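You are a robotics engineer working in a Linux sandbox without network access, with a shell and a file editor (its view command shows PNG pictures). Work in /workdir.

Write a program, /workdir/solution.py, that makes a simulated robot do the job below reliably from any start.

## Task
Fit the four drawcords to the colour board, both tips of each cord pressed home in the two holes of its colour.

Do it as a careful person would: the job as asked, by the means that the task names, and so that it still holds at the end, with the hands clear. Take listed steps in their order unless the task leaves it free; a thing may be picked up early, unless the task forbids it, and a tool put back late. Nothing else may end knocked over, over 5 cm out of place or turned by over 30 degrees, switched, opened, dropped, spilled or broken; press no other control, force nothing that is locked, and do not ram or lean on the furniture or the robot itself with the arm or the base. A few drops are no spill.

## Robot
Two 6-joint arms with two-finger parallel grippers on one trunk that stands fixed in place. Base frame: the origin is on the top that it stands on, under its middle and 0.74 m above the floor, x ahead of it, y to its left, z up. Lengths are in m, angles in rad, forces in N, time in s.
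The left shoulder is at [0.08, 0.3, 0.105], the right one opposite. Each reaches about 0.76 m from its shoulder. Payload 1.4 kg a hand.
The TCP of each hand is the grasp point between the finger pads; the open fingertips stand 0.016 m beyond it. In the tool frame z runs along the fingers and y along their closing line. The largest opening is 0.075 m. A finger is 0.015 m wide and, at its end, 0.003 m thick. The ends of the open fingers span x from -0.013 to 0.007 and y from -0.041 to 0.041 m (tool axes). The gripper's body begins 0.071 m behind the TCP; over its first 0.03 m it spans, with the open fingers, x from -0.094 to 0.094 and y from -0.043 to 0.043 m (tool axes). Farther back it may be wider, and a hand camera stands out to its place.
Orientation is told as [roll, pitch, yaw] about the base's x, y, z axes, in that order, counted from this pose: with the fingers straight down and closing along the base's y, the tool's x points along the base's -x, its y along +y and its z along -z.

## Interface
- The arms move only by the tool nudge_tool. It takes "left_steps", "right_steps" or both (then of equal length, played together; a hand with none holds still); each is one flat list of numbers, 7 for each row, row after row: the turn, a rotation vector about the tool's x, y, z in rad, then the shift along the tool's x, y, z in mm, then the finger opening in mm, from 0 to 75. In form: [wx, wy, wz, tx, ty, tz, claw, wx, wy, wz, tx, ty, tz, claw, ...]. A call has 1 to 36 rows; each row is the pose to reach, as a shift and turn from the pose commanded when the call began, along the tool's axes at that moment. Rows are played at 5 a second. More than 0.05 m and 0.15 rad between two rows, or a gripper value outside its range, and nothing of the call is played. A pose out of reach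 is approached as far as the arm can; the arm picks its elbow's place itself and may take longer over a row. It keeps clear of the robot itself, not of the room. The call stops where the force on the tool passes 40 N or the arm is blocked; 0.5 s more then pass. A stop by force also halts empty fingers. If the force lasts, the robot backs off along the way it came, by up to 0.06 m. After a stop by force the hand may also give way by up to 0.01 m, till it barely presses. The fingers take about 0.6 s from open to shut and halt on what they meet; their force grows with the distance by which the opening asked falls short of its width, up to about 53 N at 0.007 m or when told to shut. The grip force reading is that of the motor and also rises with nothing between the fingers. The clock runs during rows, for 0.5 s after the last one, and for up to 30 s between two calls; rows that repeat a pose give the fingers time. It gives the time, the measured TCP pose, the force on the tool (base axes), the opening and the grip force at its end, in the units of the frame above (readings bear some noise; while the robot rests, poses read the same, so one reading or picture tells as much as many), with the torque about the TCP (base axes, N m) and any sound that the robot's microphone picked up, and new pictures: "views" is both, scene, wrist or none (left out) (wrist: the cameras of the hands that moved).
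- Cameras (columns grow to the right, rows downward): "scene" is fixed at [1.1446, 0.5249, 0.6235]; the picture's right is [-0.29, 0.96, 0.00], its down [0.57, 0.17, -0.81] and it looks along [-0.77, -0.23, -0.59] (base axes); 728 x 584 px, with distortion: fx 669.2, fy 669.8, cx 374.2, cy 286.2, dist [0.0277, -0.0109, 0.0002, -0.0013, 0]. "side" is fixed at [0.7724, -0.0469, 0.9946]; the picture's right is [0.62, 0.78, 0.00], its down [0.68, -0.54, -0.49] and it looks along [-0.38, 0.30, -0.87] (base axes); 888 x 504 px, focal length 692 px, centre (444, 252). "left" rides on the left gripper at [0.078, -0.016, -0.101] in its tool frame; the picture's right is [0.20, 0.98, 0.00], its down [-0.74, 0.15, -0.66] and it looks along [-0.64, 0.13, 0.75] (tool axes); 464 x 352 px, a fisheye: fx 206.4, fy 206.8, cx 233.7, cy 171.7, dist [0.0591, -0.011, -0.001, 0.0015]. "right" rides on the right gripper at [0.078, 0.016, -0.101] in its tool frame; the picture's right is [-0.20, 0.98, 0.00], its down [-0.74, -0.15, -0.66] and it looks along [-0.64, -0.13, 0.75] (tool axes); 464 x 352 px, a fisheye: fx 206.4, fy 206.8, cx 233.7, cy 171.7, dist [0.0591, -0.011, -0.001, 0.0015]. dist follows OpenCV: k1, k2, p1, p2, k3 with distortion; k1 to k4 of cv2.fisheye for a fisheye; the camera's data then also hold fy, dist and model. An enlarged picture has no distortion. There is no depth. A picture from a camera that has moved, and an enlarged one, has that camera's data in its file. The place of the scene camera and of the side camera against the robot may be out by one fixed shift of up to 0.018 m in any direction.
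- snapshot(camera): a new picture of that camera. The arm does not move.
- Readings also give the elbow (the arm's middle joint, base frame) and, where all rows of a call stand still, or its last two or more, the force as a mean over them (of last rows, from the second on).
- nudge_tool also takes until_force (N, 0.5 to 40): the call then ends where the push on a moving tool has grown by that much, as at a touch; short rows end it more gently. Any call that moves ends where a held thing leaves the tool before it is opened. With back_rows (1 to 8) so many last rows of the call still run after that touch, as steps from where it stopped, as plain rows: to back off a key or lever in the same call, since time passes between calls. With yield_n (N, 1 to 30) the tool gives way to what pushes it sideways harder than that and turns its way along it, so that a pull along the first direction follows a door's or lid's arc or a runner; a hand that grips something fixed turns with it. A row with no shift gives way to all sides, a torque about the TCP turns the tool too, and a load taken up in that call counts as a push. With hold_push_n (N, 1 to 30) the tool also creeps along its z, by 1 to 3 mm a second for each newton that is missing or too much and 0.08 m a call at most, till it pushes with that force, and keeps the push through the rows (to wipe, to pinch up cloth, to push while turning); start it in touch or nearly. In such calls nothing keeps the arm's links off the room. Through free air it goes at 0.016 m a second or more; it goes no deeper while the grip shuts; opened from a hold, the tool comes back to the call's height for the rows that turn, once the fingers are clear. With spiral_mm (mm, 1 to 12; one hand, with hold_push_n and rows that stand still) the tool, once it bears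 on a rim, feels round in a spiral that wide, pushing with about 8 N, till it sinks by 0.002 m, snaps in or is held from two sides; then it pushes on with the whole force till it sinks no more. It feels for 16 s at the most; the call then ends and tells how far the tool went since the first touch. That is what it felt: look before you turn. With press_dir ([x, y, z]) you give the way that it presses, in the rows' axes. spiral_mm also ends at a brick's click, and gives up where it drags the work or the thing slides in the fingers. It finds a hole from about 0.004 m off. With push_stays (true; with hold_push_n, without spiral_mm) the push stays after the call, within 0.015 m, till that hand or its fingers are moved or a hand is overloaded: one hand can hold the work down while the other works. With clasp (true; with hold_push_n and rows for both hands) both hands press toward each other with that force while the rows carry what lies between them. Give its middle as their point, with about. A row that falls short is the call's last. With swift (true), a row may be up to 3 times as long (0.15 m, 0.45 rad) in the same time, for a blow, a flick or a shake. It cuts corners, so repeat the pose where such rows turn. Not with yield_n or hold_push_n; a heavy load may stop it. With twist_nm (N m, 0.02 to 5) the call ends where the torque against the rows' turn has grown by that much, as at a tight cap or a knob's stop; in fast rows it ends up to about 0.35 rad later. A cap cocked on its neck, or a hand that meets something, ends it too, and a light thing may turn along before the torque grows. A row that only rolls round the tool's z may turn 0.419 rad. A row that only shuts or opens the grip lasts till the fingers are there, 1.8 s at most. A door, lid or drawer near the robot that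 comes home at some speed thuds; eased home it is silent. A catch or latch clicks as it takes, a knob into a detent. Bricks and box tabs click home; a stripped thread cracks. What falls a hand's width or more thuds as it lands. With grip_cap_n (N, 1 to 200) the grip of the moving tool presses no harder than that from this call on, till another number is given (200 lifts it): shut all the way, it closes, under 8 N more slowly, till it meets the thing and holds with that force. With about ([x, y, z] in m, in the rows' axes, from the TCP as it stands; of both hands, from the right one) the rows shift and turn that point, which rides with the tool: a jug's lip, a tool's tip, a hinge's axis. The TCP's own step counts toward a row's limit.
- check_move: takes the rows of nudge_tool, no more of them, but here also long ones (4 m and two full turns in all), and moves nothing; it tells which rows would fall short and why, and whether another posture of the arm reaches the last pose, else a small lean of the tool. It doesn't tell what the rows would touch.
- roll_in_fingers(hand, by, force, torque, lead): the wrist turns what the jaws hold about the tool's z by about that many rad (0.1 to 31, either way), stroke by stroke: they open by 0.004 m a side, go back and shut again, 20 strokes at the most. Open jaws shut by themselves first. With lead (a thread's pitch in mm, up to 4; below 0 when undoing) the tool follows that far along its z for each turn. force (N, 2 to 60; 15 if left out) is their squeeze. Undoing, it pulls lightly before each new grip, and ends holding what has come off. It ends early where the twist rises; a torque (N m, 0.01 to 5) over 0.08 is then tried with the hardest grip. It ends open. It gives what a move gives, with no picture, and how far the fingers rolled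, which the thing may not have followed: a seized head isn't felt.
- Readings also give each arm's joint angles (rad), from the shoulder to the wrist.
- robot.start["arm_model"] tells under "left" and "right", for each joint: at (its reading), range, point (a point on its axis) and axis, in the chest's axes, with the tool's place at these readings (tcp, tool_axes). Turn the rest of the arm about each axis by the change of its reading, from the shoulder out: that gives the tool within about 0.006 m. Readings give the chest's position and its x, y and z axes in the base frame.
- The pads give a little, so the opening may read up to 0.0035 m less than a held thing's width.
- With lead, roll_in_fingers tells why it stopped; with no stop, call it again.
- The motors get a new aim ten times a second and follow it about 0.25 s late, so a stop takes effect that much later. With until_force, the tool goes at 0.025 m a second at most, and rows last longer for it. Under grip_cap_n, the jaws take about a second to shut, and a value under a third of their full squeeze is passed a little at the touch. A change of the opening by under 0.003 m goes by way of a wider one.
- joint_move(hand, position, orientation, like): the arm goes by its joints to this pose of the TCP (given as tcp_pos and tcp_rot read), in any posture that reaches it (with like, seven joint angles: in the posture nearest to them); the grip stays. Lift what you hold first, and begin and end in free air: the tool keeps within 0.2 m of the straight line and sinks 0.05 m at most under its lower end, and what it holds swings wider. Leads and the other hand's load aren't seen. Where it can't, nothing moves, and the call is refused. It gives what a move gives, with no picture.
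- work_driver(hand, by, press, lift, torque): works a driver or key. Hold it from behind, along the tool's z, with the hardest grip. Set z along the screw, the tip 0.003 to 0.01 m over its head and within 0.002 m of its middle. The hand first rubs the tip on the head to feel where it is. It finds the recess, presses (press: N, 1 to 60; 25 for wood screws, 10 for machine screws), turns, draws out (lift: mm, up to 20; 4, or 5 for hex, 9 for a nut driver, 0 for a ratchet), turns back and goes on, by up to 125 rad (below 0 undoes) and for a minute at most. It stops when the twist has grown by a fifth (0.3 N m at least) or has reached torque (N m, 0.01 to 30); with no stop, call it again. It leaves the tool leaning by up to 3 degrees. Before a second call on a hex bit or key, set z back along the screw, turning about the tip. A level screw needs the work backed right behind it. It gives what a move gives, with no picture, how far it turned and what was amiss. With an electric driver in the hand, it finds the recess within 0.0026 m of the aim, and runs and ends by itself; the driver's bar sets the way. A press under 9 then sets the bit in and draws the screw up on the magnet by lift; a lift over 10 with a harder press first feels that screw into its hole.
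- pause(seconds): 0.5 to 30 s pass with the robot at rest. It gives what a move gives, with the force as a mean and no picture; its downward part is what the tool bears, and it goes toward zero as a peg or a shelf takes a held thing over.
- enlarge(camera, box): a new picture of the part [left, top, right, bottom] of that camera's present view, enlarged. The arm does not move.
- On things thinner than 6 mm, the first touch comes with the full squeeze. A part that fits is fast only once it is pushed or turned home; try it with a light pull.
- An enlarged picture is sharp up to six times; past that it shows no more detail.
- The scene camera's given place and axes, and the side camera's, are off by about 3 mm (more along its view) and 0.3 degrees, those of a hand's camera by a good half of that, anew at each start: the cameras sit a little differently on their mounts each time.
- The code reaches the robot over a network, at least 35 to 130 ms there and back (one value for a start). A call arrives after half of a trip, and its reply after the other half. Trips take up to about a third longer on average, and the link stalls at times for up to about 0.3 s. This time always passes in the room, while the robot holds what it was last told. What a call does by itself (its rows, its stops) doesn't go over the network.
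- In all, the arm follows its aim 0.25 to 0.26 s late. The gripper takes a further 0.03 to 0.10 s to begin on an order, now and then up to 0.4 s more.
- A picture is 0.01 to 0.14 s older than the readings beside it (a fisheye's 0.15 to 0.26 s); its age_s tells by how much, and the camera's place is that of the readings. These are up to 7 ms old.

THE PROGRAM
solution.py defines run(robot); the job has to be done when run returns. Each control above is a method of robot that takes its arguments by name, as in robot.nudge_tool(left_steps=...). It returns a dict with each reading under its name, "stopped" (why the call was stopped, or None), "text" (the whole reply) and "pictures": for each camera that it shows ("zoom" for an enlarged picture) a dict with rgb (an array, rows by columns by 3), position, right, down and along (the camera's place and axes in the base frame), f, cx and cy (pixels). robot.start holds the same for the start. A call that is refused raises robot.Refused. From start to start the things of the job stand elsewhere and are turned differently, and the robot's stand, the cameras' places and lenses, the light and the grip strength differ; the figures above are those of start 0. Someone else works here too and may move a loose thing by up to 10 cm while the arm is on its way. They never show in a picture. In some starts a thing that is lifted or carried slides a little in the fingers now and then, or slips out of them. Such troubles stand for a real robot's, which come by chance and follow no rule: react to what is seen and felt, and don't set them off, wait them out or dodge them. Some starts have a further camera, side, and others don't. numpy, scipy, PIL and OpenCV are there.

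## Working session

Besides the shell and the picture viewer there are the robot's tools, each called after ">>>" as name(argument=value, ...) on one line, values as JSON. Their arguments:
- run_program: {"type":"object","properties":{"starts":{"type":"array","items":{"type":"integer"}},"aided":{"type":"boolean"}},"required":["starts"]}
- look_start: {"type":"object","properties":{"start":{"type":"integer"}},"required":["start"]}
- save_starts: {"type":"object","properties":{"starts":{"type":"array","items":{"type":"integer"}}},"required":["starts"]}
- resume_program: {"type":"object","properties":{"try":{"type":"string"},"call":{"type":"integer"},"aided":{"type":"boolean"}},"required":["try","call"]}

Start 0 reads:
time_s: 0.0
left_tcp_pos: [0.3966, 0.2942, 0.1225]
left_tcp_rot: [-0.012, 0.014, 0.002]
left_force: [0.4, -0.5, -0.2]
left_torque: [-0.03, -0.01, 0.0]
left_opening: 0.075
left_grasp_force: 0.1
left_joint angles: [0.009, 0.438, 0.0, 1.3, 1.415, 1.559, 0.01]
left_elbow: [0.1941, 0.3004, 0.3437]
right_tcp_pos: [0.3994, -0.2945, 0.1201]
right_tcp_rot: [0.012, 0.016, -0.002]
right_force: [0.2, -0.4, -0.6]
right_torque: [0.01, -0.02, 0.0]
right_opening: 0.075
right_grasp_force: 0.1
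right_joint angles: [0.009, 0.454, 0.0, 1.288, 1.415, 1.559, 0.01]
right_elbow: [0.1971, -0.2983, 0.3417]
chest position: [-0.0001, -0.0001, 0.105]
chest axes: [[1.0, 0.0, 0.0], [0.0, 1.0, 0.0], [0.0, 0.0, 1.0]]
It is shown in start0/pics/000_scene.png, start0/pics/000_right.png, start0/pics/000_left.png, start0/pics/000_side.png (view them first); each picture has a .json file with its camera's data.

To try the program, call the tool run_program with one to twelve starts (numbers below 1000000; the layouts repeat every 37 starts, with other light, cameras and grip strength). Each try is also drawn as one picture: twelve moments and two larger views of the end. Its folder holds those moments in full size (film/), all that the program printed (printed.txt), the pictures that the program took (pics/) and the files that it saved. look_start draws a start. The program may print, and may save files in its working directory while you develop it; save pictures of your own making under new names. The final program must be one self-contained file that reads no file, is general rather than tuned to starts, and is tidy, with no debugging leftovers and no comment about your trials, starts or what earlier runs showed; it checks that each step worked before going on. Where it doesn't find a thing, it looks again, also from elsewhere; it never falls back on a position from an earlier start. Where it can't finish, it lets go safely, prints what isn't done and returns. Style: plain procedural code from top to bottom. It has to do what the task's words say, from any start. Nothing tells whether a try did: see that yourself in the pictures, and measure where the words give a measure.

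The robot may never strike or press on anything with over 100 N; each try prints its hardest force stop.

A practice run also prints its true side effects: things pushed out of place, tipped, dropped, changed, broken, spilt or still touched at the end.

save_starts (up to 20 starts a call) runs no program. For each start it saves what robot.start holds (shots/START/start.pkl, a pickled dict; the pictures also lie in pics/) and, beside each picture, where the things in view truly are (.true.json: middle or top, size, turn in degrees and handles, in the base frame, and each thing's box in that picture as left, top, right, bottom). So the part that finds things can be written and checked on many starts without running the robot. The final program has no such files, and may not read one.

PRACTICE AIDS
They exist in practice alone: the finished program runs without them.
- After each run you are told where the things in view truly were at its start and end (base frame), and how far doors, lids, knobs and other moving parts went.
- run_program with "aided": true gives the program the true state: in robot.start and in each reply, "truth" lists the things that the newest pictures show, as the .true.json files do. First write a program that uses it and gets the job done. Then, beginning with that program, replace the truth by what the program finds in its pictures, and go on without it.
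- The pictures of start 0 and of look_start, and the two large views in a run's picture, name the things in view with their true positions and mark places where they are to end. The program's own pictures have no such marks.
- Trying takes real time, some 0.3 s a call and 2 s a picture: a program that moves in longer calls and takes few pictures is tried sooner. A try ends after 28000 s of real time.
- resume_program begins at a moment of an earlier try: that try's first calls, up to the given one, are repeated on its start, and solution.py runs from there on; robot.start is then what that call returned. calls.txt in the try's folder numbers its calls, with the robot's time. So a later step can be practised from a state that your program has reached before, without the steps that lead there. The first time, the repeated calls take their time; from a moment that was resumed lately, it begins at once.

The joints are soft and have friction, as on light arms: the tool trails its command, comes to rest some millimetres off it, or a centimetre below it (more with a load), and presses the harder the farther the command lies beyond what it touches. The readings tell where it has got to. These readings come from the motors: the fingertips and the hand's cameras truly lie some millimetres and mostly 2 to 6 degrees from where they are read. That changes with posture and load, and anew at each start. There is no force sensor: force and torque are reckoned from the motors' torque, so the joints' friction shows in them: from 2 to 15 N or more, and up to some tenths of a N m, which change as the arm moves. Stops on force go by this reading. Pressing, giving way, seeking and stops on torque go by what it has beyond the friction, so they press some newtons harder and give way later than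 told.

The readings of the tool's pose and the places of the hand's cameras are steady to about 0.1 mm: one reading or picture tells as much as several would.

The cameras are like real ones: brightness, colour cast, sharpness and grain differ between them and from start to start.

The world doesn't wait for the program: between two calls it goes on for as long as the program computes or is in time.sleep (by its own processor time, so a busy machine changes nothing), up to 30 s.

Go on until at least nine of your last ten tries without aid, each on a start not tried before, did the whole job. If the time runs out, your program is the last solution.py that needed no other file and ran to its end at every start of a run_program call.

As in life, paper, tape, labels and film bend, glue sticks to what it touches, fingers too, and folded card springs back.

```bash
cd /workdir; ls -laR . | head -100; nproc; free -g; python3 -c "import cv2, scipy, numpy; print(cv2.__version__, scipy.__version__, numpy.__version__)"
```

```text
.:
total 16
drwxr-xr-x  4 agent agent 4096 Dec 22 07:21 .
drwxr-xr-x 22 root  root  4096 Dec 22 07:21 ..
drwxr-xr-x  2 agent agent 4096 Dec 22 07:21 pics
drwxr-xr-x  3 agent agent 4096 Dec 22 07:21 start0

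./pics:
total 8
drwxr-xr-x 2 agent agent 4096 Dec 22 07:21 .
drwxr-xr-x 4 agent agent 4096 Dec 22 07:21 ..

./start0:
total 12
drwxr-xr-x 3 agent agent 4096 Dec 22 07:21 .
drwxr-xr-x 4 agent agent 4096 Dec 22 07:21 ..
drwxr-xr-x 2 agent agent 4096 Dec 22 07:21 pics

./start0/pics:
total 1800
drwxr-xr-x 2 agent agent   4096 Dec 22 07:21 .
drwxr-xr-x 3 agent agent   4096 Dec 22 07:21 ..
-rw-r--r-- 1 agent agent    274 Jan  1  1970 000_left.json
-rw-r--r-- 1 agent agent 242665 Jan  1  1970 000_left.png
-rw-r--r-- 1 agent agent    275 Jan  1  1970 000_right.json
-rw-r--r-- 1 agent agent 263801 Jan  1  1970 000_right.png
-rw-r--r-- 1 agent agent    277 Jan  1  1970 000_scene.json
-rw-r--r-- 1 agent agent 622368 Jan  1  1970 000_scene.png
-rw-r--r-- 1 agent agent    198 Jan  1  1970 000_side.json
-rw-r--r-- 1 agent agent 680749 Jan  1  1970 000_side.png
2
               total        used        free      shared  buff/cache   available
Mem:               3           0           3           0           0           3
Swap:              0           0           0
4.12.0 1.16.1 2.3.5
```

View /workdir/start0/pics/000_scene.png

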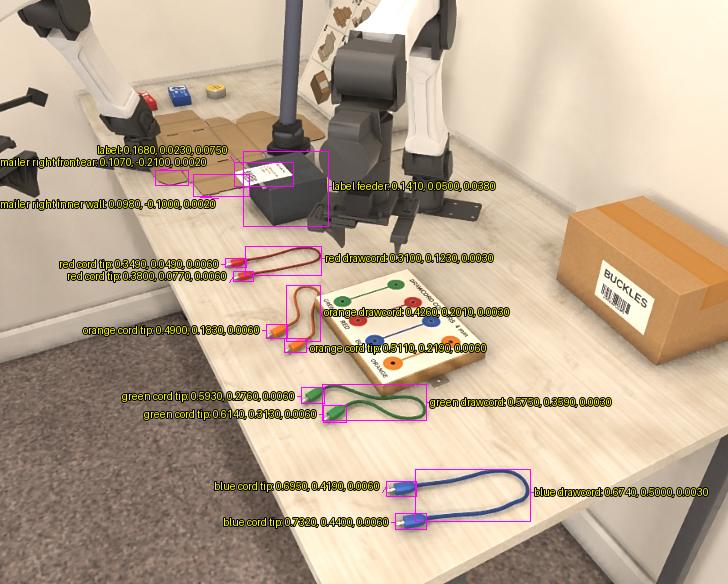

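View /workdir/start0/pics/000_side.png

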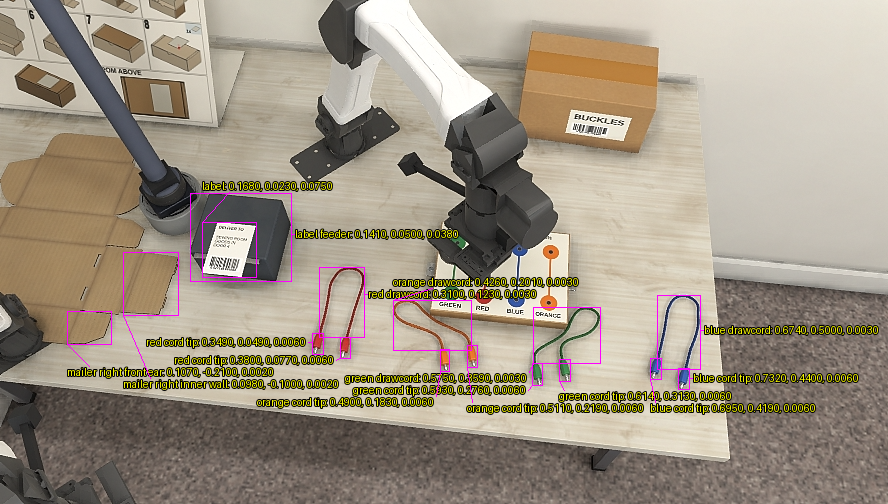

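View /workdir/start0/pics/000_left.png

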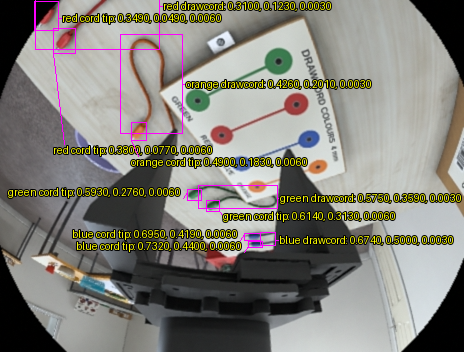

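View /workdir/start0/pics/000_right.png

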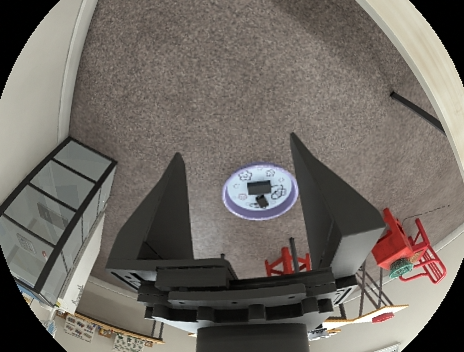

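>>> save_starts(starts=[0,1,2,3,4,5,6,7,8,9,10,11,12,13,14,15,16,17,18,19])

```text
shots/0: start.pkl, pics/000_scene.true.json, pics/000_right.true.json, pics/000_left.true.json, pics/000_side.true.json
shots/1: start.pkl, pics/000_scene.true.json, pics/000_right.true.json, pics/000_left.true.json, pics/000_side.true.json
shots/2: start.pkl, pics/000_scene.true.json, pics/000_right.true.json, pics/000_left.true.json, pics/000_side.true.json
shots/3: start.pkl, pics/000_scene.true.json, pics/000_right.true.json, pics/000_left.true.json, pics/000_side.true.json
start 4: the simulator could not run this start; take another
shots/5: start.pkl, pics/000_scene.true.json, pics/000_right.true.json, pics/000_left.true.json, pics/000_side.true.json
shots/6: start.pkl, pics/000_scene.true.json, pics/000_right.true.json, pics/000_left.true.json, pics/000_side.true.json
shots/7: start.pkl, pics/000_scene.true.json, pics/000_right.true.json, pics/000_left.true.json, pics/000_side.true.json
shots/8: start.pkl, pics/000_scene.true.json, pics/000_right.true.json, pics/000_left.true.json, pics/000_side.true.json
shots/9: start.pkl, pics/000_scene.true.json, pics/000_right.true.json, pics/000_left.true.json, pics/000_side.true.json
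shots/10: start.pkl, pics/000_scene.true.json, pics/000_right.true.json, pics/000_left.true.json, pics/000_side.true.json
shots/11: start.pkl, pics/000_scene.true.json, pics/000_right.true.json, pics/000_left.true.json, pics/000_side.true.json
shots/12: start.pkl, pics/000_scene.true.json, pics/000_right.true.json, pics/000_left.true.json, pics/000_side.true.json
start 13: the simulator could not run this start; take another
shots/14: start.pkl, pics/000_scene.true.json, pics/000_right.true.json, pics/000_left.true.json, pics/000_side.true.json
shots/15: start.pkl, pics/000_scene.true.json, pics/000_right.true.json, pics/000_left.true.json, pics/000_side.true.json
shots/16: start.pkl, pics/000_scene.true.json, pics/000_right.true.json, pics/000_left.true.json, pics/000_side.true.json
shots/17: start.pkl, pics/000_scene.true.json, pics/000_right.true.json, pics/000_left.true.json, pics/000_side.true.json
shots/18: start.pkl, pics/000_scene.true.json, pics/000_right.true.json, pics/000_left.true.json, pics/000_side.true.json
shots/19: start.pkl, pics/000_scene.true.json, pics/000_right.true.json, pics/000_left.true.json, pics/000_side.true.json
```

```bash
cd /workdir; for f in start0/pics/*.json; do echo $f; cat $f; echo; done; ls shots shots/0 shots/0/pics
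```

```text
start0/pics/000_left.json
{"position": [0.3212, 0.2792, 0.2245], "right": [-0.2038, 0.9789, -0.0105], "down": [0.7482, 0.1626, 0.6432], "along": [0.6314, 0.1232, -0.7656], "f": 206.4, "cx": 233.7, "cy": 171.7, "fy": 206.8, "dist": [0.0591, -0.011, -0.001, 0.0015], "model": "fisheye", "age_s": 0.164}
start0/pics/000_right.json
{"position": [0.3234, -0.2798, 0.2228], "right": [0.2058, 0.9786, 0.0071], "down": [0.7492, -0.1622, 0.6422], "along": [0.6296, -0.1268, -0.7665], "f": 206.4, "cx": 233.7, "cy": 171.7, "fy": 206.8, "dist": [0.0591, -0.011, -0.001, 0.0015], "model": "fisheye", "age_s": 0.231}
start0/pics/000_scene.json
{"position": [1.1446, 0.5249, 0.6235], "right": [-0.2887, 0.9574, 0.0], "down": [0.5675, 0.1711, -0.8054], "along": [-0.7711, -0.2325, -0.5927], "f": 669.2, "cx": 374.2, "cy": 286.2, "fy": 669.8, "dist": [0.0277, -0.0109, 0.0002, -0.0013, 0], "model": "radial", "age_s": 0.028}
start0/pics/000_side.json
{"position": [0.7724, -0.0469, 0.9946], "right": [0.6234, 0.7819, 0.0], "down": [0.6821, -0.5438, -0.4889], "along": [-0.3822, 0.3048, -0.8724], "f": 692.4, "cx": 444.0, "cy": 252.0, "age_s": 0.013}
shots:
0
1
10
11
12
14
15
16
17
18
19
2
3
5
6
7
8
9

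shots/0:
pics
start.pkl

shots/0/pics:
000_left.json
000_left.png
000_left.true.json
000_right.json
000_right.png
000_right.true.json
000_scene.json
000_scene.png
000_scene.true.json
000_side.json
000_side.png
000_side.true.json
```

>>> save_starts(starts=[20,21,22,23,24,25,26,27,28,29,30,31,32,33,34,35,36,41,50])

```text
shots/20: start.pkl, pics/000_scene.true.json, pics/000_right.true.json, pics/000_left.true.json, pics/000_side.true.json
shots/21: start.pkl, pics/000_scene.true.json, pics/000_right.true.json, pics/000_left.true.json, pics/000_side.true.json
shots/22: start.pkl, pics/000_scene.true.json, pics/000_right.true.json, pics/000_left.true.json, pics/000_side.true.json
shots/23: start.pkl, pics/000_scene.true.json, pics/000_right.true.json, pics/000_left.true.json, pics/000_side.true.json
shots/24: start.pkl, pics/000_scene.true.json, pics/000_right.true.json, pics/000_left.true.json, pics/000_side.true.json
shots/25: start.pkl, pics/000_scene.true.json, pics/000_right.true.json, pics/000_left.true.json, pics/000_side.true.json
shots/26: start.pkl, pics/000_scene.true.json, pics/000_right.true.json, pics/000_left.true.json, pics/000_side.true.json
shots/27: start.pkl, pics/000_scene.true.json, pics/000_right.true.json, pics/000_left.true.json, pics/000_side.true.json
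shots/28: start.pkl, pics/000_scene.true.json, pics/000_right.true.json, pics/000_left.true.json, pics/000_side.true.json
shots/29: start.pkl, pics/000_scene.true.json, pics/000_right.true.json, pics/000_left.true.json, pics/000_side.true.json
shots/30: start.pkl, pics/000_scene.true.json, pics/000_right.true.json, pics/000_left.true.json, pics/000_side.true.json
shots/31: start.pkl, pics/000_scene.true.json, pics/000_right.true.json, pics/000_left.true.json, pics/000_side.true.json
shots/32: start.pkl, pics/000_scene.true.json, pics/000_right.true.json, pics/000_left.true.json, pics/000_side.true.json
shots/33: start.pkl, pics/000_scene.true.json, pics/000_right.true.json, pics/000_left.true.json, pics/000_side.true.json
shots/34: start.pkl, pics/000_scene.true.json, pics/000_right.true.json, pics/000_left.true.json, pics/000_side.true.json
shots/35: start.pkl, pics/000_scene.true.json, pics/000_right.true.json, pics/000_left.true.json, pics/000_side.true.json
shots/36: start.pkl, pics/000_scene.true.json, pics/000_right.true.json, pics/000_left.true.json, pics/000_side.true.json
shots/41: start.pkl, pics/000_scene.true.json, pics/000_right.true.json, pics/000_left.true.json, pics/000_side.true.json
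shots/50: start.pkl, pics/000_scene.true.json, pics/000_right.true.json, pics/000_left.true.json, pics/000_side.true.json
```

```bash
cd /workdir; for f in shots/0/pics/*.true.json; do echo $f; cat $f; echo; done; python3 -c "
import pickle
s=pickle.load(open('shots/0/start.pkl','rb'))
for k,v in s.items():
    if k=='pictures':
        for c,p in v.items(): print(c,{a:(b.shape if a=='rgb' else b) for a,b in p.items()})
    else: print(k,':',v)
"
```

```text
shots/0/pics/000_left.true.json
{"time_s": 0.0, "things": [{"name": "green drawcord", "centre": [0.575, 0.359, 0.003], "corners": [[0.58, 0.284, 0.006], [0.582, 0.416, 0.002], [0.559, 0.41, 0.002], [0.572, 0.289, 0.006]], "top_z": 0.006, "box": [198, 185, 277, 208]}, {"name": "green cord tip", "centre": [0.593, 0.276, 0.006], "size": [0.012, 0.012, 0.032], "yaw": 60.0, "tilt": 90, "foot_top_z": [0.0, 0.012], "box": [187, 189, 201, 200]}, {"name": "green cord tip", "centre": [0.614, 0.313, 0.006], "size": [0.012, 0.012, 0.032], "yaw": 60.0, "tilt": 90, "foot_top_z": [0.0, 0.012], "box": [206, 200, 219, 211]}, {"name": "red drawcord", "centre": [0.31, 0.123, 0.003], "corners": [[0.37, 0.089, 0.006], [0.291, 0.171, 0.002], [0.266, 0.146, 0.002], [0.339, 0.06, 0.006]], "top_z": 0.006, "box": [35, -70, 159, 49]}, {"name": "red cord tip", "centre": [0.349, 0.049, 0.006], "size": [0.012, 0.012, 0.032], "yaw": 43.0, "tilt": 90, "foot_top_z": [0.0, 0.012], "box": [34, 1, 58, 30]}, {"name": "red cord tip", "centre": [0.38, 0.077, 0.006], "size": [0.012, 0.012, 0.032], "yaw": 43.0, "tilt": 90, "foot_top_z": [0.0, 0.012], "box": [53, 28, 75, 53]}, {"name": "blue drawcord", "centre": [0.674, 0.5, 0.003], "corners": [[0.725, 0.453, 0.006], [0.663, 0.552, 0.002], [0.636, 0.538, 0.002], [0.688, 0.433, 0.006]], "top_z": 0.006, "box":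 [260, 232, 275, 245]}, {"name": "blue cord tip", "centre": [0.695, 0.419, 0.006], "size": [0.012, 0.012, 0.032], "yaw": 29.0, "tilt": 90, "foot_top_z": [0.0, 0.012], "box": [244, 233, 260, 240]}, {"name": "blue cord tip", "centre": [0.732, 0.44, 0.006], "size": [0.012, 0.012, 0.032], "yaw": 29.0, "tilt": 90, "foot_top_z": [0.0, 0.012], "box": [248, 241, 262, 247]}, {"name": "orange drawcord", "centre": [0.426, 0.201, 0.003], "corners": [[0.498, 0.227, 0.006], [0.494, 0.229, 0.006], [0.374, 0.196, 0.002], [0.376, 0.173, 0.002]], "top_z": 0.006, "box": [120, 34, 182, 133]}, {"name": "orange cord tip", "centre": [0.49, 0.183, 0.006], "size": [0.012, 0.012, 0.032], "yaw": 60.0, "tilt": 90, "foot_top_z": [0.0, 0.012], "box": [131, 122, 146, 140]}, {"name": "orange cord tip", "centre": [0.511, 0.219, 0.006], "size": [0.012, 0.012, 0.032], "yaw": 60.0, "tilt": 90, "foot_top_z": [0.0, 0.012]}, {"name": "mailer right front ear", "centre": [0.107, -0.21, 0.002], "handles": [[0.118, -0.193, 0.002]], "moves": "turns", "axis": [0.71, -0.71, 0.0], "pivot": [0.091, -0.229, 0.002], "now": -0.0, "shut_open": [90.0, 0.0]}, {"name": "label", "centre": [0.168, 0.023, 0.075], "size": [0.06, 0.088, 0.0], "yaw": 45.0, "tilt": 0, "foot_top_z": [0.074, 0.076]}, {"name": "label feeder", "centre": [0.141, 0.05, 0.038], "size": [0.12, 0.118, 0.075], "yaw": 45.0, "tilt": 0, "foot_top_z": [0.0, 0.075]}, {"name": "mailer right inner wall", "centre": [0.098, -0.1, 0.002], "handles": [[0.113, -0.085, 0.002]], "moves": "turns", "axis": [0.71, -0.71, 0.0], "pivot": [0.078, -0.12, 0.002], "now": 0.0, "shut_open": [90.0, 0.0]}]}
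shots/0/pics/000_right.true.json
{"time_s": 0.0, "things": [{"name": "green drawcord", "centre": [0.575, 0.359, 0.003], "corners": [[0.58, 0.284, 0.006], [0.582, 0.416, 0.002], [0.559, 0.41, 0.002], [0.572, 0.289, 0.006]], "top_z": 0.006}, {"name": "green cord tip", "centre": [0.593, 0.276, 0.006], "size": [0.012, 0.012, 0.032], "yaw": 60.0, "tilt": 90, "foot_top_z": [0.0, 0.012]}, {"name": "green cord tip", "centre": [0.614, 0.313, 0.006], "size": [0.012, 0.012, 0.032], "yaw": 60.0, "tilt": 90, "foot_top_z": [0.0, 0.012]}, {"name": "red drawcord", "centre": [0.31, 0.123, 0.003], "corners": [[0.37, 0.089, 0.006], [0.291, 0.171, 0.002], [0.266, 0.146, 0.002], [0.339, 0.06, 0.006]], "top_z": 0.006}, {"name": "red cord tip", "centre": [0.349, 0.049, 0.006], "size": [0.012, 0.012, 0.032], "yaw": 43.0, "tilt": 90, "foot_top_z": [0.0, 0.012]}, {"name": "red cord tip", "centre": [0.38, 0.077, 0.006], "size": [0.012, 0.012, 0.032], "yaw": 43.0, "tilt": 90, "foot_top_z": [0.0, 0.012]}, {"name": "blue drawcord", "centre": [0.674, 0.5, 0.003], "corners": [[0.725, 0.453, 0.006], [0.663, 0.552, 0.002], [0.636, 0.538, 0.002], [0.688, 0.433, 0.006]], "top_z": 0.006}, {"name": "blue cord tip", "centre": [0.695, 0.419, 0.006], "size": [0.012, 0.012, 0.032], "yaw": 29.0, "tilt": 90, "foot_top_z": [0.0, 0.012]}, {"name": "blue cord tip", "centre": [0.732, 0.44, 0.006], "size": [0.012, 0.012, 0.032], "yaw": 29.0, "tilt": 90, "foot_top_z": [0.0, 0.012]}, {"name": "orange drawcord", "centre": [0.426, 0.201, 0.003], "corners": [[0.498, 0.227, 0.006], [0.494, 0.229, 0.006], [0.374, 0.196, 0.002], [0.376, 0.173, 0.002]], "top_z": 0.006}, {"name": "orange cord tip", "centre": [0.49, 0.183, 0.006], "size": [0.012, 0.012, 0.032], "yaw": 60.0, "tilt": 90, "foot_top_z": [0.0, 0.012]}, {"name": "orange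 cord tip", "centre": [0.511, 0.219, 0.006], "size": [0.012, 0.012, 0.032], "yaw": 60.0, "tilt": 90, "foot_top_z": [0.0, 0.012]}, {"name": "mailer right front ear", "centre": [0.107, -0.21, 0.002], "handles": [[0.118, -0.193, 0.002]], "moves": "turns", "axis": [0.71, -0.71, 0.0], "pivot": [0.091, -0.229, 0.002], "now": -0.0, "shut_open": [90.0, 0.0]}, {"name": "label", "centre": [0.168, 0.023, 0.075], "size": [0.06, 0.088, 0.0], "yaw": 45.0, "tilt": 0, "foot_top_z": [0.074, 0.076]}, {"name": "label feeder", "centre": [0.141, 0.05, 0.038], "size": [0.12, 0.118, 0.075], "yaw": 45.0, "tilt": 0, "foot_top_z": [0.0, 0.075]}, {"name": "mailer right inner wall", "centre": [0.098, -0.1, 0.002], "handles": [[0.113, -0.085, 0.002]], "moves": "turns", "axis": [0.71, -0.71, 0.0], "pivot": [0.078, -0.12, 0.002], "now": 0.0, "shut_open": [90.0, 0.0]}]}
shots/0/pics/000_scene.true.json
{"time_s": 0.0, "things": [{"name": "green drawcord", "centre": [0.575, 0.359, 0.003], "corners": [[0.58, 0.284, 0.006], [0.582, 0.416, 0.002], [0.559, 0.41, 0.002], [0.572, 0.289, 0.006]], "top_z": 0.006, "box": [322, 384, 426, 420]}, {"name": "green cord tip", "centre": [0.593, 0.276, 0.006], "size": [0.012, 0.012, 0.032], "yaw": 60.0, "tilt": 90, "foot_top_z": [0.0, 0.012], "box": [301, 387, 324, 403]}, {"name": "green cord tip", "centre": [0.614, 0.313, 0.006], "size": [0.012, 0.012, 0.032], "yaw": 60.0, "tilt": 90, "foot_top_z": [0.0, 0.012], "box": [323, 405, 346, 422]}, {"name": "red drawcord", "centre": [0.31, 0.123, 0.003], "corners": [[0.37, 0.089, 0.006], [0.291, 0.171, 0.002], [0.266, 0.146, 0.002], [0.339, 0.06, 0.006]], "top_z": 0.006, "box": [245, 246, 321, 275]}, {"name": "red cord tip", "centre": [0.349, 0.049, 0.006], "size": [0.012, 0.012, 0.032], "yaw": 43.0, "tilt": 90, "foot_top_z":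 [0.0, 0.012], "box": [225, 258, 246, 267]}, {"name": "red cord tip", "centre": [0.38, 0.077, 0.006], "size": [0.012, 0.012, 0.032], "yaw": 43.0, "tilt": 90, "foot_top_z": [0.0, 0.012], "box": [233, 271, 253, 281]}, {"name": "blue drawcord", "centre": [0.674, 0.5, 0.003], "corners": [[0.725, 0.453, 0.006], [0.663, 0.552, 0.002], [0.636, 0.538, 0.002], [0.688, 0.433, 0.006]], "top_z": 0.006, "box": [415, 469, 530, 521]}, {"name": "blue cord tip", "centre": [0.695, 0.419, 0.006], "size": [0.012, 0.012, 0.032], "yaw": 29.0, "tilt": 90, "foot_top_z": [0.0, 0.012], "box": [386, 481, 416, 496]}, {"name": "blue cord tip", "centre": [0.732, 0.44, 0.006], "size": [0.012, 0.012, 0.032], "yaw": 29.0, "tilt": 90, "foot_top_z": [0.0, 0.012], "box": [395, 513, 426, 529]}, {"name": "orange drawcord", "centre": [0.426, 0.201, 0.003], "corners": [[0.498, 0.227, 0.006], [0.494, 0.229, 0.006], [0.374, 0.196, 0.002], [0.376, 0.173, 0.002]], "top_z": 0.006, "box": [286, 285, 320, 341]}, {"name": "orange cord tip", "centre": [0.49, 0.183, 0.006], "size": [0.012, 0.012, 0.032], "yaw": 60.0, "tilt": 90, "foot_top_z": [0.0, 0.012], "box": [266, 324, 287, 338]}, {"name": "orange cord tip", "centre": [0.511, 0.219, 0.006], "size": [0.012, 0.012, 0.032], "yaw": 60.0, "tilt": 90, "foot_top_z": [0.0, 0.012], "box": [284, 338, 306, 352]}, {"name": "mailer right front ear", "centre": [0.107, -0.21, 0.002], "handles": [[0.118, -0.193, 0.002]], "moves": "turns", "axis": [0.71, -0.71, 0.0], "pivot": [0.091, -0.229, 0.002], "now": -0.0, "shut_open": [90.0, 0.0], "box": [155, 170, 188, 185]}, {"name": "label", "centre": [0.168, 0.023, 0.075], "size": [0.06, 0.088, 0.0], "yaw": 45.0, "tilt": 0, "foot_top_z": [0.074, 0.076], "box": [234, 162, 293, 186]}, {"name": "label feeder", "centre": [0.141, 0.05, 0.038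], "size": [0.12, 0.118, 0.075], "yaw": 45.0, "tilt": 0, "foot_top_z": [0.0, 0.075], "box": [243, 151, 328, 226]}, {"name": "mailer right inner wall", "centre": [0.098, -0.1, 0.002], "handles": [[0.113, -0.085, 0.002]], "moves": "turns", "axis": [0.71, -0.71, 0.0], "pivot": [0.078, -0.12, 0.002], "now": 0.0, "shut_open": [90.0, 0.0], "box": [193, 174, 249, 196]}]}
shots/0/pics/000_side.true.json
{"time_s": 0.0, "things": [{"name": "green drawcord", "centre": [0.575, 0.359, 0.003], "corners": [[0.58, 0.284, 0.006], [0.582, 0.416, 0.002], [0.559, 0.41, 0.002], [0.572, 0.289, 0.006]], "top_z": 0.006, "box": [533, 307, 600, 363]}, {"name": "green cord tip", "centre": [0.593, 0.276, 0.006], "size": [0.012, 0.012, 0.032], "yaw": 60.0, "tilt": 90, "foot_top_z": [0.0, 0.012], "box": [532, 363, 542, 385]}, {"name": "green cord tip", "centre": [0.614, 0.313, 0.006], "size": [0.012, 0.012, 0.032], "yaw": 60.0, "tilt": 90, "foot_top_z": [0.0, 0.012], "box": [559, 359, 570, 381]}, {"name": "red drawcord", "centre": [0.31, 0.123, 0.003], "corners": [[0.37, 0.089, 0.006], [0.291, 0.171, 0.002], [0.266, 0.146, 0.002], [0.339, 0.06, 0.006]], "top_z": 0.006, "box": [319, 267, 364, 337]}, {"name": "red cord tip", "centre": [0.349, 0.049, 0.006], "size": [0.012, 0.012, 0.032], "yaw": 43.0, "tilt": 90, "foot_top_z": [0.0, 0.012], "box": [312, 333, 323, 354]}, {"name": "red cord tip", "centre": [0.38, 0.077, 0.006], "size": [0.012, 0.012, 0.032], "yaw": 43.0, "tilt": 90, "foot_top_z": [0.0, 0.012], "box": [340, 337, 350, 358]}, {"name": "blue drawcord", "centre": [0.674, 0.5, 0.003], "corners": [[0.725, 0.453, 0.006], [0.663, 0.552, 0.002], [0.636, 0.538, 0.002], [0.688, 0.433, 0.006]], "top_z": 0.006, "box": [657, 295, 700, 369]}, {"name": "blue cord tip", "centre": [0.695, 0.419, 0.006], "size":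 [0.012, 0.012, 0.032], "yaw": 29.0, "tilt": 90, "foot_top_z": [0.0, 0.012], "box": [650, 358, 661, 379]}, {"name": "blue cord tip", "centre": [0.732, 0.44, 0.006], "size": [0.012, 0.012, 0.032], "yaw": 29.0, "tilt": 90, "foot_top_z": [0.0, 0.012], "box": [678, 368, 689, 389]}, {"name": "orange drawcord", "centre": [0.426, 0.201, 0.003], "corners": [[0.498, 0.227, 0.006], [0.494, 0.229, 0.006], [0.374, 0.196, 0.002], [0.376, 0.173, 0.002]], "top_z": 0.006, "box": [393, 300, 471, 350]}, {"name": "orange cord tip", "centre": [0.49, 0.183, 0.006], "size": [0.012, 0.012, 0.032], "yaw": 60.0, "tilt": 90, "foot_top_z": [0.0, 0.012], "box": [440, 349, 449, 371]}, {"name": "orange cord tip", "centre": [0.511, 0.219, 0.006], "size": [0.012, 0.012, 0.032], "yaw": 60.0, "tilt": 90, "foot_top_z": [0.0, 0.012], "box": [467, 345, 477, 367]}, {"name": "mailer right front ear", "centre": [0.107, -0.21, 0.002], "handles": [[0.118, -0.193, 0.002]], "moves": "turns", "axis": [0.71, -0.71, 0.0], "pivot": [0.091, -0.229, 0.002], "now": -0.0, "shut_open": [90.0, 0.0], "box": [67, 311, 111, 344]}, {"name": "label", "centre": [0.168, 0.023, 0.075], "size": [0.06, 0.088, 0.0], "yaw": 45.0, "tilt": 0, "foot_top_z": [0.074, 0.076], "box": [202, 222, 256, 277]}, {"name": "label feeder", "centre": [0.141, 0.05, 0.038], "size": [0.12, 0.118, 0.075], "yaw": 45.0, "tilt": 0, "foot_top_z": [0.0, 0.075], "box": [190, 193, 291, 281]}, {"name": "mailer right inner wall", "centre": [0.098, -0.1, 0.002], "handles": [[0.113, -0.085, 0.002]], "moves": "turns", "axis": [0.71, -0.71, 0.0], "pivot": [0.078, -0.12, 0.002], "now": 0.0, "shut_open": [90.0, 0.0], "box": [123, 252, 178, 315]}]}
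stopped : None
text : time_s: 0.0
left_tcp_pos: [0.3966, 0.2942, 0.1225]
left_tcp_rot: [-0.012, 0.014, 0.002]
left_force: [0.4, -0.5, -0.2]
left_torque: [-0.03, -0.01, 0.0]
left_opening: 0.075
left_grasp_force: 0.1
left_joint angles: [0.009, 0.438, 0.0, 1.3, 1.415, 1.559, 0.01]
left_elbow: [0.1941, 0.3004, 0.3437]
right_tcp_pos: [0.3994, -0.2945, 0.1201]
right_tcp_rot: [0.012, 0.016, -0.002]
right_force: [0.2, -0.4, -0.6]
right_torque: [0.01, -0.02, 0.0]
right_opening: 0.075
right_grasp_force: 0.1
right_joint angles: [0.009, 0.454, 0.0, 1.288, 1.415, 1.559, 0.01]
right_elbow: [0.1971, -0.2983, 0.3417]
chest position: [-0.0001, -0.0001, 0.105]
chest axes: [[1.0, 0.0, 0.0], [0.0, 1.0, 0.0], [0.0, 0.0, 1.0]]
time_s : 0.0
left_tcp_pos : [0.3966, 0.2942, 0.1225]
left_tcp_rot : [-0.012, 0.014, 0.002]
left_force : [0.4, -0.5, -0.2]
left_torque : [-0.03, -0.01, 0.0]
left_opening : 0.075
left_grasp_force : 0.1
left_joint angles : [0.009, 0.438, 0.0, 1.3, 1.415, 1.559, 0.01]
left_elbow : [0.1941, 0.3004, 0.3437]
right_tcp_pos : [0.3994, -0.2945, 0.1201]
right_tcp_rot : [0.012, 0.016, -0.002]
right_force : [0.2, -0.4, -0.6]
right_torque : [0.01, -0.02, 0.0]
right_opening : 0.075
right_grasp_force : 0.1
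right_joint angles : [0.009, 0.454, 0.0, 1.288, 1.415, 1.559, 0.01]
right_elbow : [0.1971, -0.2983, 0.3417]
chest position : [-0.0001, -0.0001, 0.105]
chest axes : [[1.0, 0.0, 0.0], [0.0, 1.0, 0.0], [0.0, 0.0, 1.0]]
scene {'position': array([1.1446, 0.5249, 0.6235]), 'right': array([-0.2887,  0.9574,  0.    ]), 'down': array([ 0.5675,  0.1711, -0.8054]), 'along': array([-0.7711, -0.2325, -0.5927]), 'f': 669.2, 'cx': 374.2, 'cy': 286.2, 'fy': 669.8, 'dist': array([ 0.0277, -0.0109,  0.0002, -0.0013,  0.    ]), 'model': 'radial', 'age_s': 0.028, 'rgb': (584, 728, 3)}
right {'position': array([ 0.3234, -0.2798,  0.2228]), 'right': array([0.2058, 0.9786, 0.0071]), 'down': array([ 0.7492, -0.1622,  0.6422]), 'along': array([ 0.6296, -0.1268, -0.7665]), 'f': 206.4, 'cx': 233.7, 'cy': 171.7, 'fy': 206.8, 'dist': array([ 0.0591, -0.011 , -0.001 ,  0.0015]), 'model': 'fisheye', 'age_s': 0.231, 'rgb': (352, 464, 3)}
left {'position': array([0.3212, 0.2792, 0.2245]), 'right': array([-0.2038,  0.9789, -0.0105]), 'down': array([0.7482, 0.1626, 0.6432]), 'along': array([ 0.6314,  0.1232, -0.7656]), 'f': 206.4, 'cx': 233.7, 'cy': 171.7, 'fy': 206.8, 'dist': array([ 0.0591, -0.011 , -0.001 ,  0.0015]), 'model': 'fisheye', 'age_s': 0.164, 'rgb': (352, 464, 3)}
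side {'position': array([ 0.7724, -0.0469,  0.9946]), 'right': array([0.6234, 0.7819, 0.    ]), 'down': array([ 0.6821, -0.5438, -0.4889]), 'along': array([-0.3822,  0.3048, -0.8724]), 'f': 692.4, 'cx': 444.0, 'cy': 252.0, 'age_s': 0.013, 'rgb': (504, 888, 3)}
arm_model : {'left': {'at': [0.00942, 0.43878, 0.0, 1.30044, 1.41546, 1.55788, 0.01082], 'range': [[-2.58309, 3.01942], [-1.53589, 2.05949], [0.0, 0.0], [0.03491, 3.05433], [-1.53589, 1.53589], [0.03491, 3.10669], [-2.05949, 2.05949]], 'point': [[0.06, 0.3, -0.0409], [0.08, 0.2998, 0.0], [0.08, 0.2998, 0.0], [0.1921, 0.2987, 0.239], [0.4437, 0.2964, 0.2571], [0.4822, 0.296, 0.1826], [0.4423, 0.2959, 0.1478]], 'axis': [[0.0, 0.0, -1.0], [0.0094, 1.0, 0.0], [0.0, 0.0, 0.0], [0.0094, 1.0, 0.0], [0.0094, 1.0, 0.0], [0.9999, -0.0094, -0.0131], [0.0132, 0.0128, 0.9998]], 'slides': [False, False, False, False, False, False, False], 'tcp': [0.3966, 0.2942, 0.0174], 'tool_axes': [[-0.9999, -0.0015, 0.0132], [-0.0017, 0.9999, -0.0128], [-0.0132, -0.0128, -0.9998]]}, 'right': {'at': [0.00873, 0.45344, 0.0, 1.28823, 1.41546, 1.55823, 0.01082], 'range': [[-2.58309, 3.01942], [-1.53589, 2.05949], [0.0, 0.0], [0.03491, 3.05433], [-1.53589, 1.53589], [0.03491, 3.10669], [-2.05949, 2.05949]], 'point': [[0.06, -0.3, -0.0409], [0.08, -0.2998, 0.0], [0.08, -0.2998, 0.0], [0.1956, -0.2988, 0.2374], [0.4473, -0.2966, 0.2548], [0.4856, -0.2963, 0.1802], [0.4456, -0.2962, 0.1455]], 'axis': [[0.0, 0.0, 1.0], [-0.0087, 1.0, 0.0], [0.0, 0.0, 0.0], [-0.0087, 1.0, 0.0], [-0.0087, 1.0, 0.0], [-0.9998, -0.0087, 0.0155], [-0.0156, 0.0123, -0.9998]], 'slides': [False, False, False, False, False, False, False], 'tcp': [0.3995, -0.2945, 0.0152], 'tool_axes': [[-0.9999, 0.0021, 0.0157], [0.0023, 0.9999, 0.0123], [-0.0156, 0.0123, -0.9998]]}}
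```

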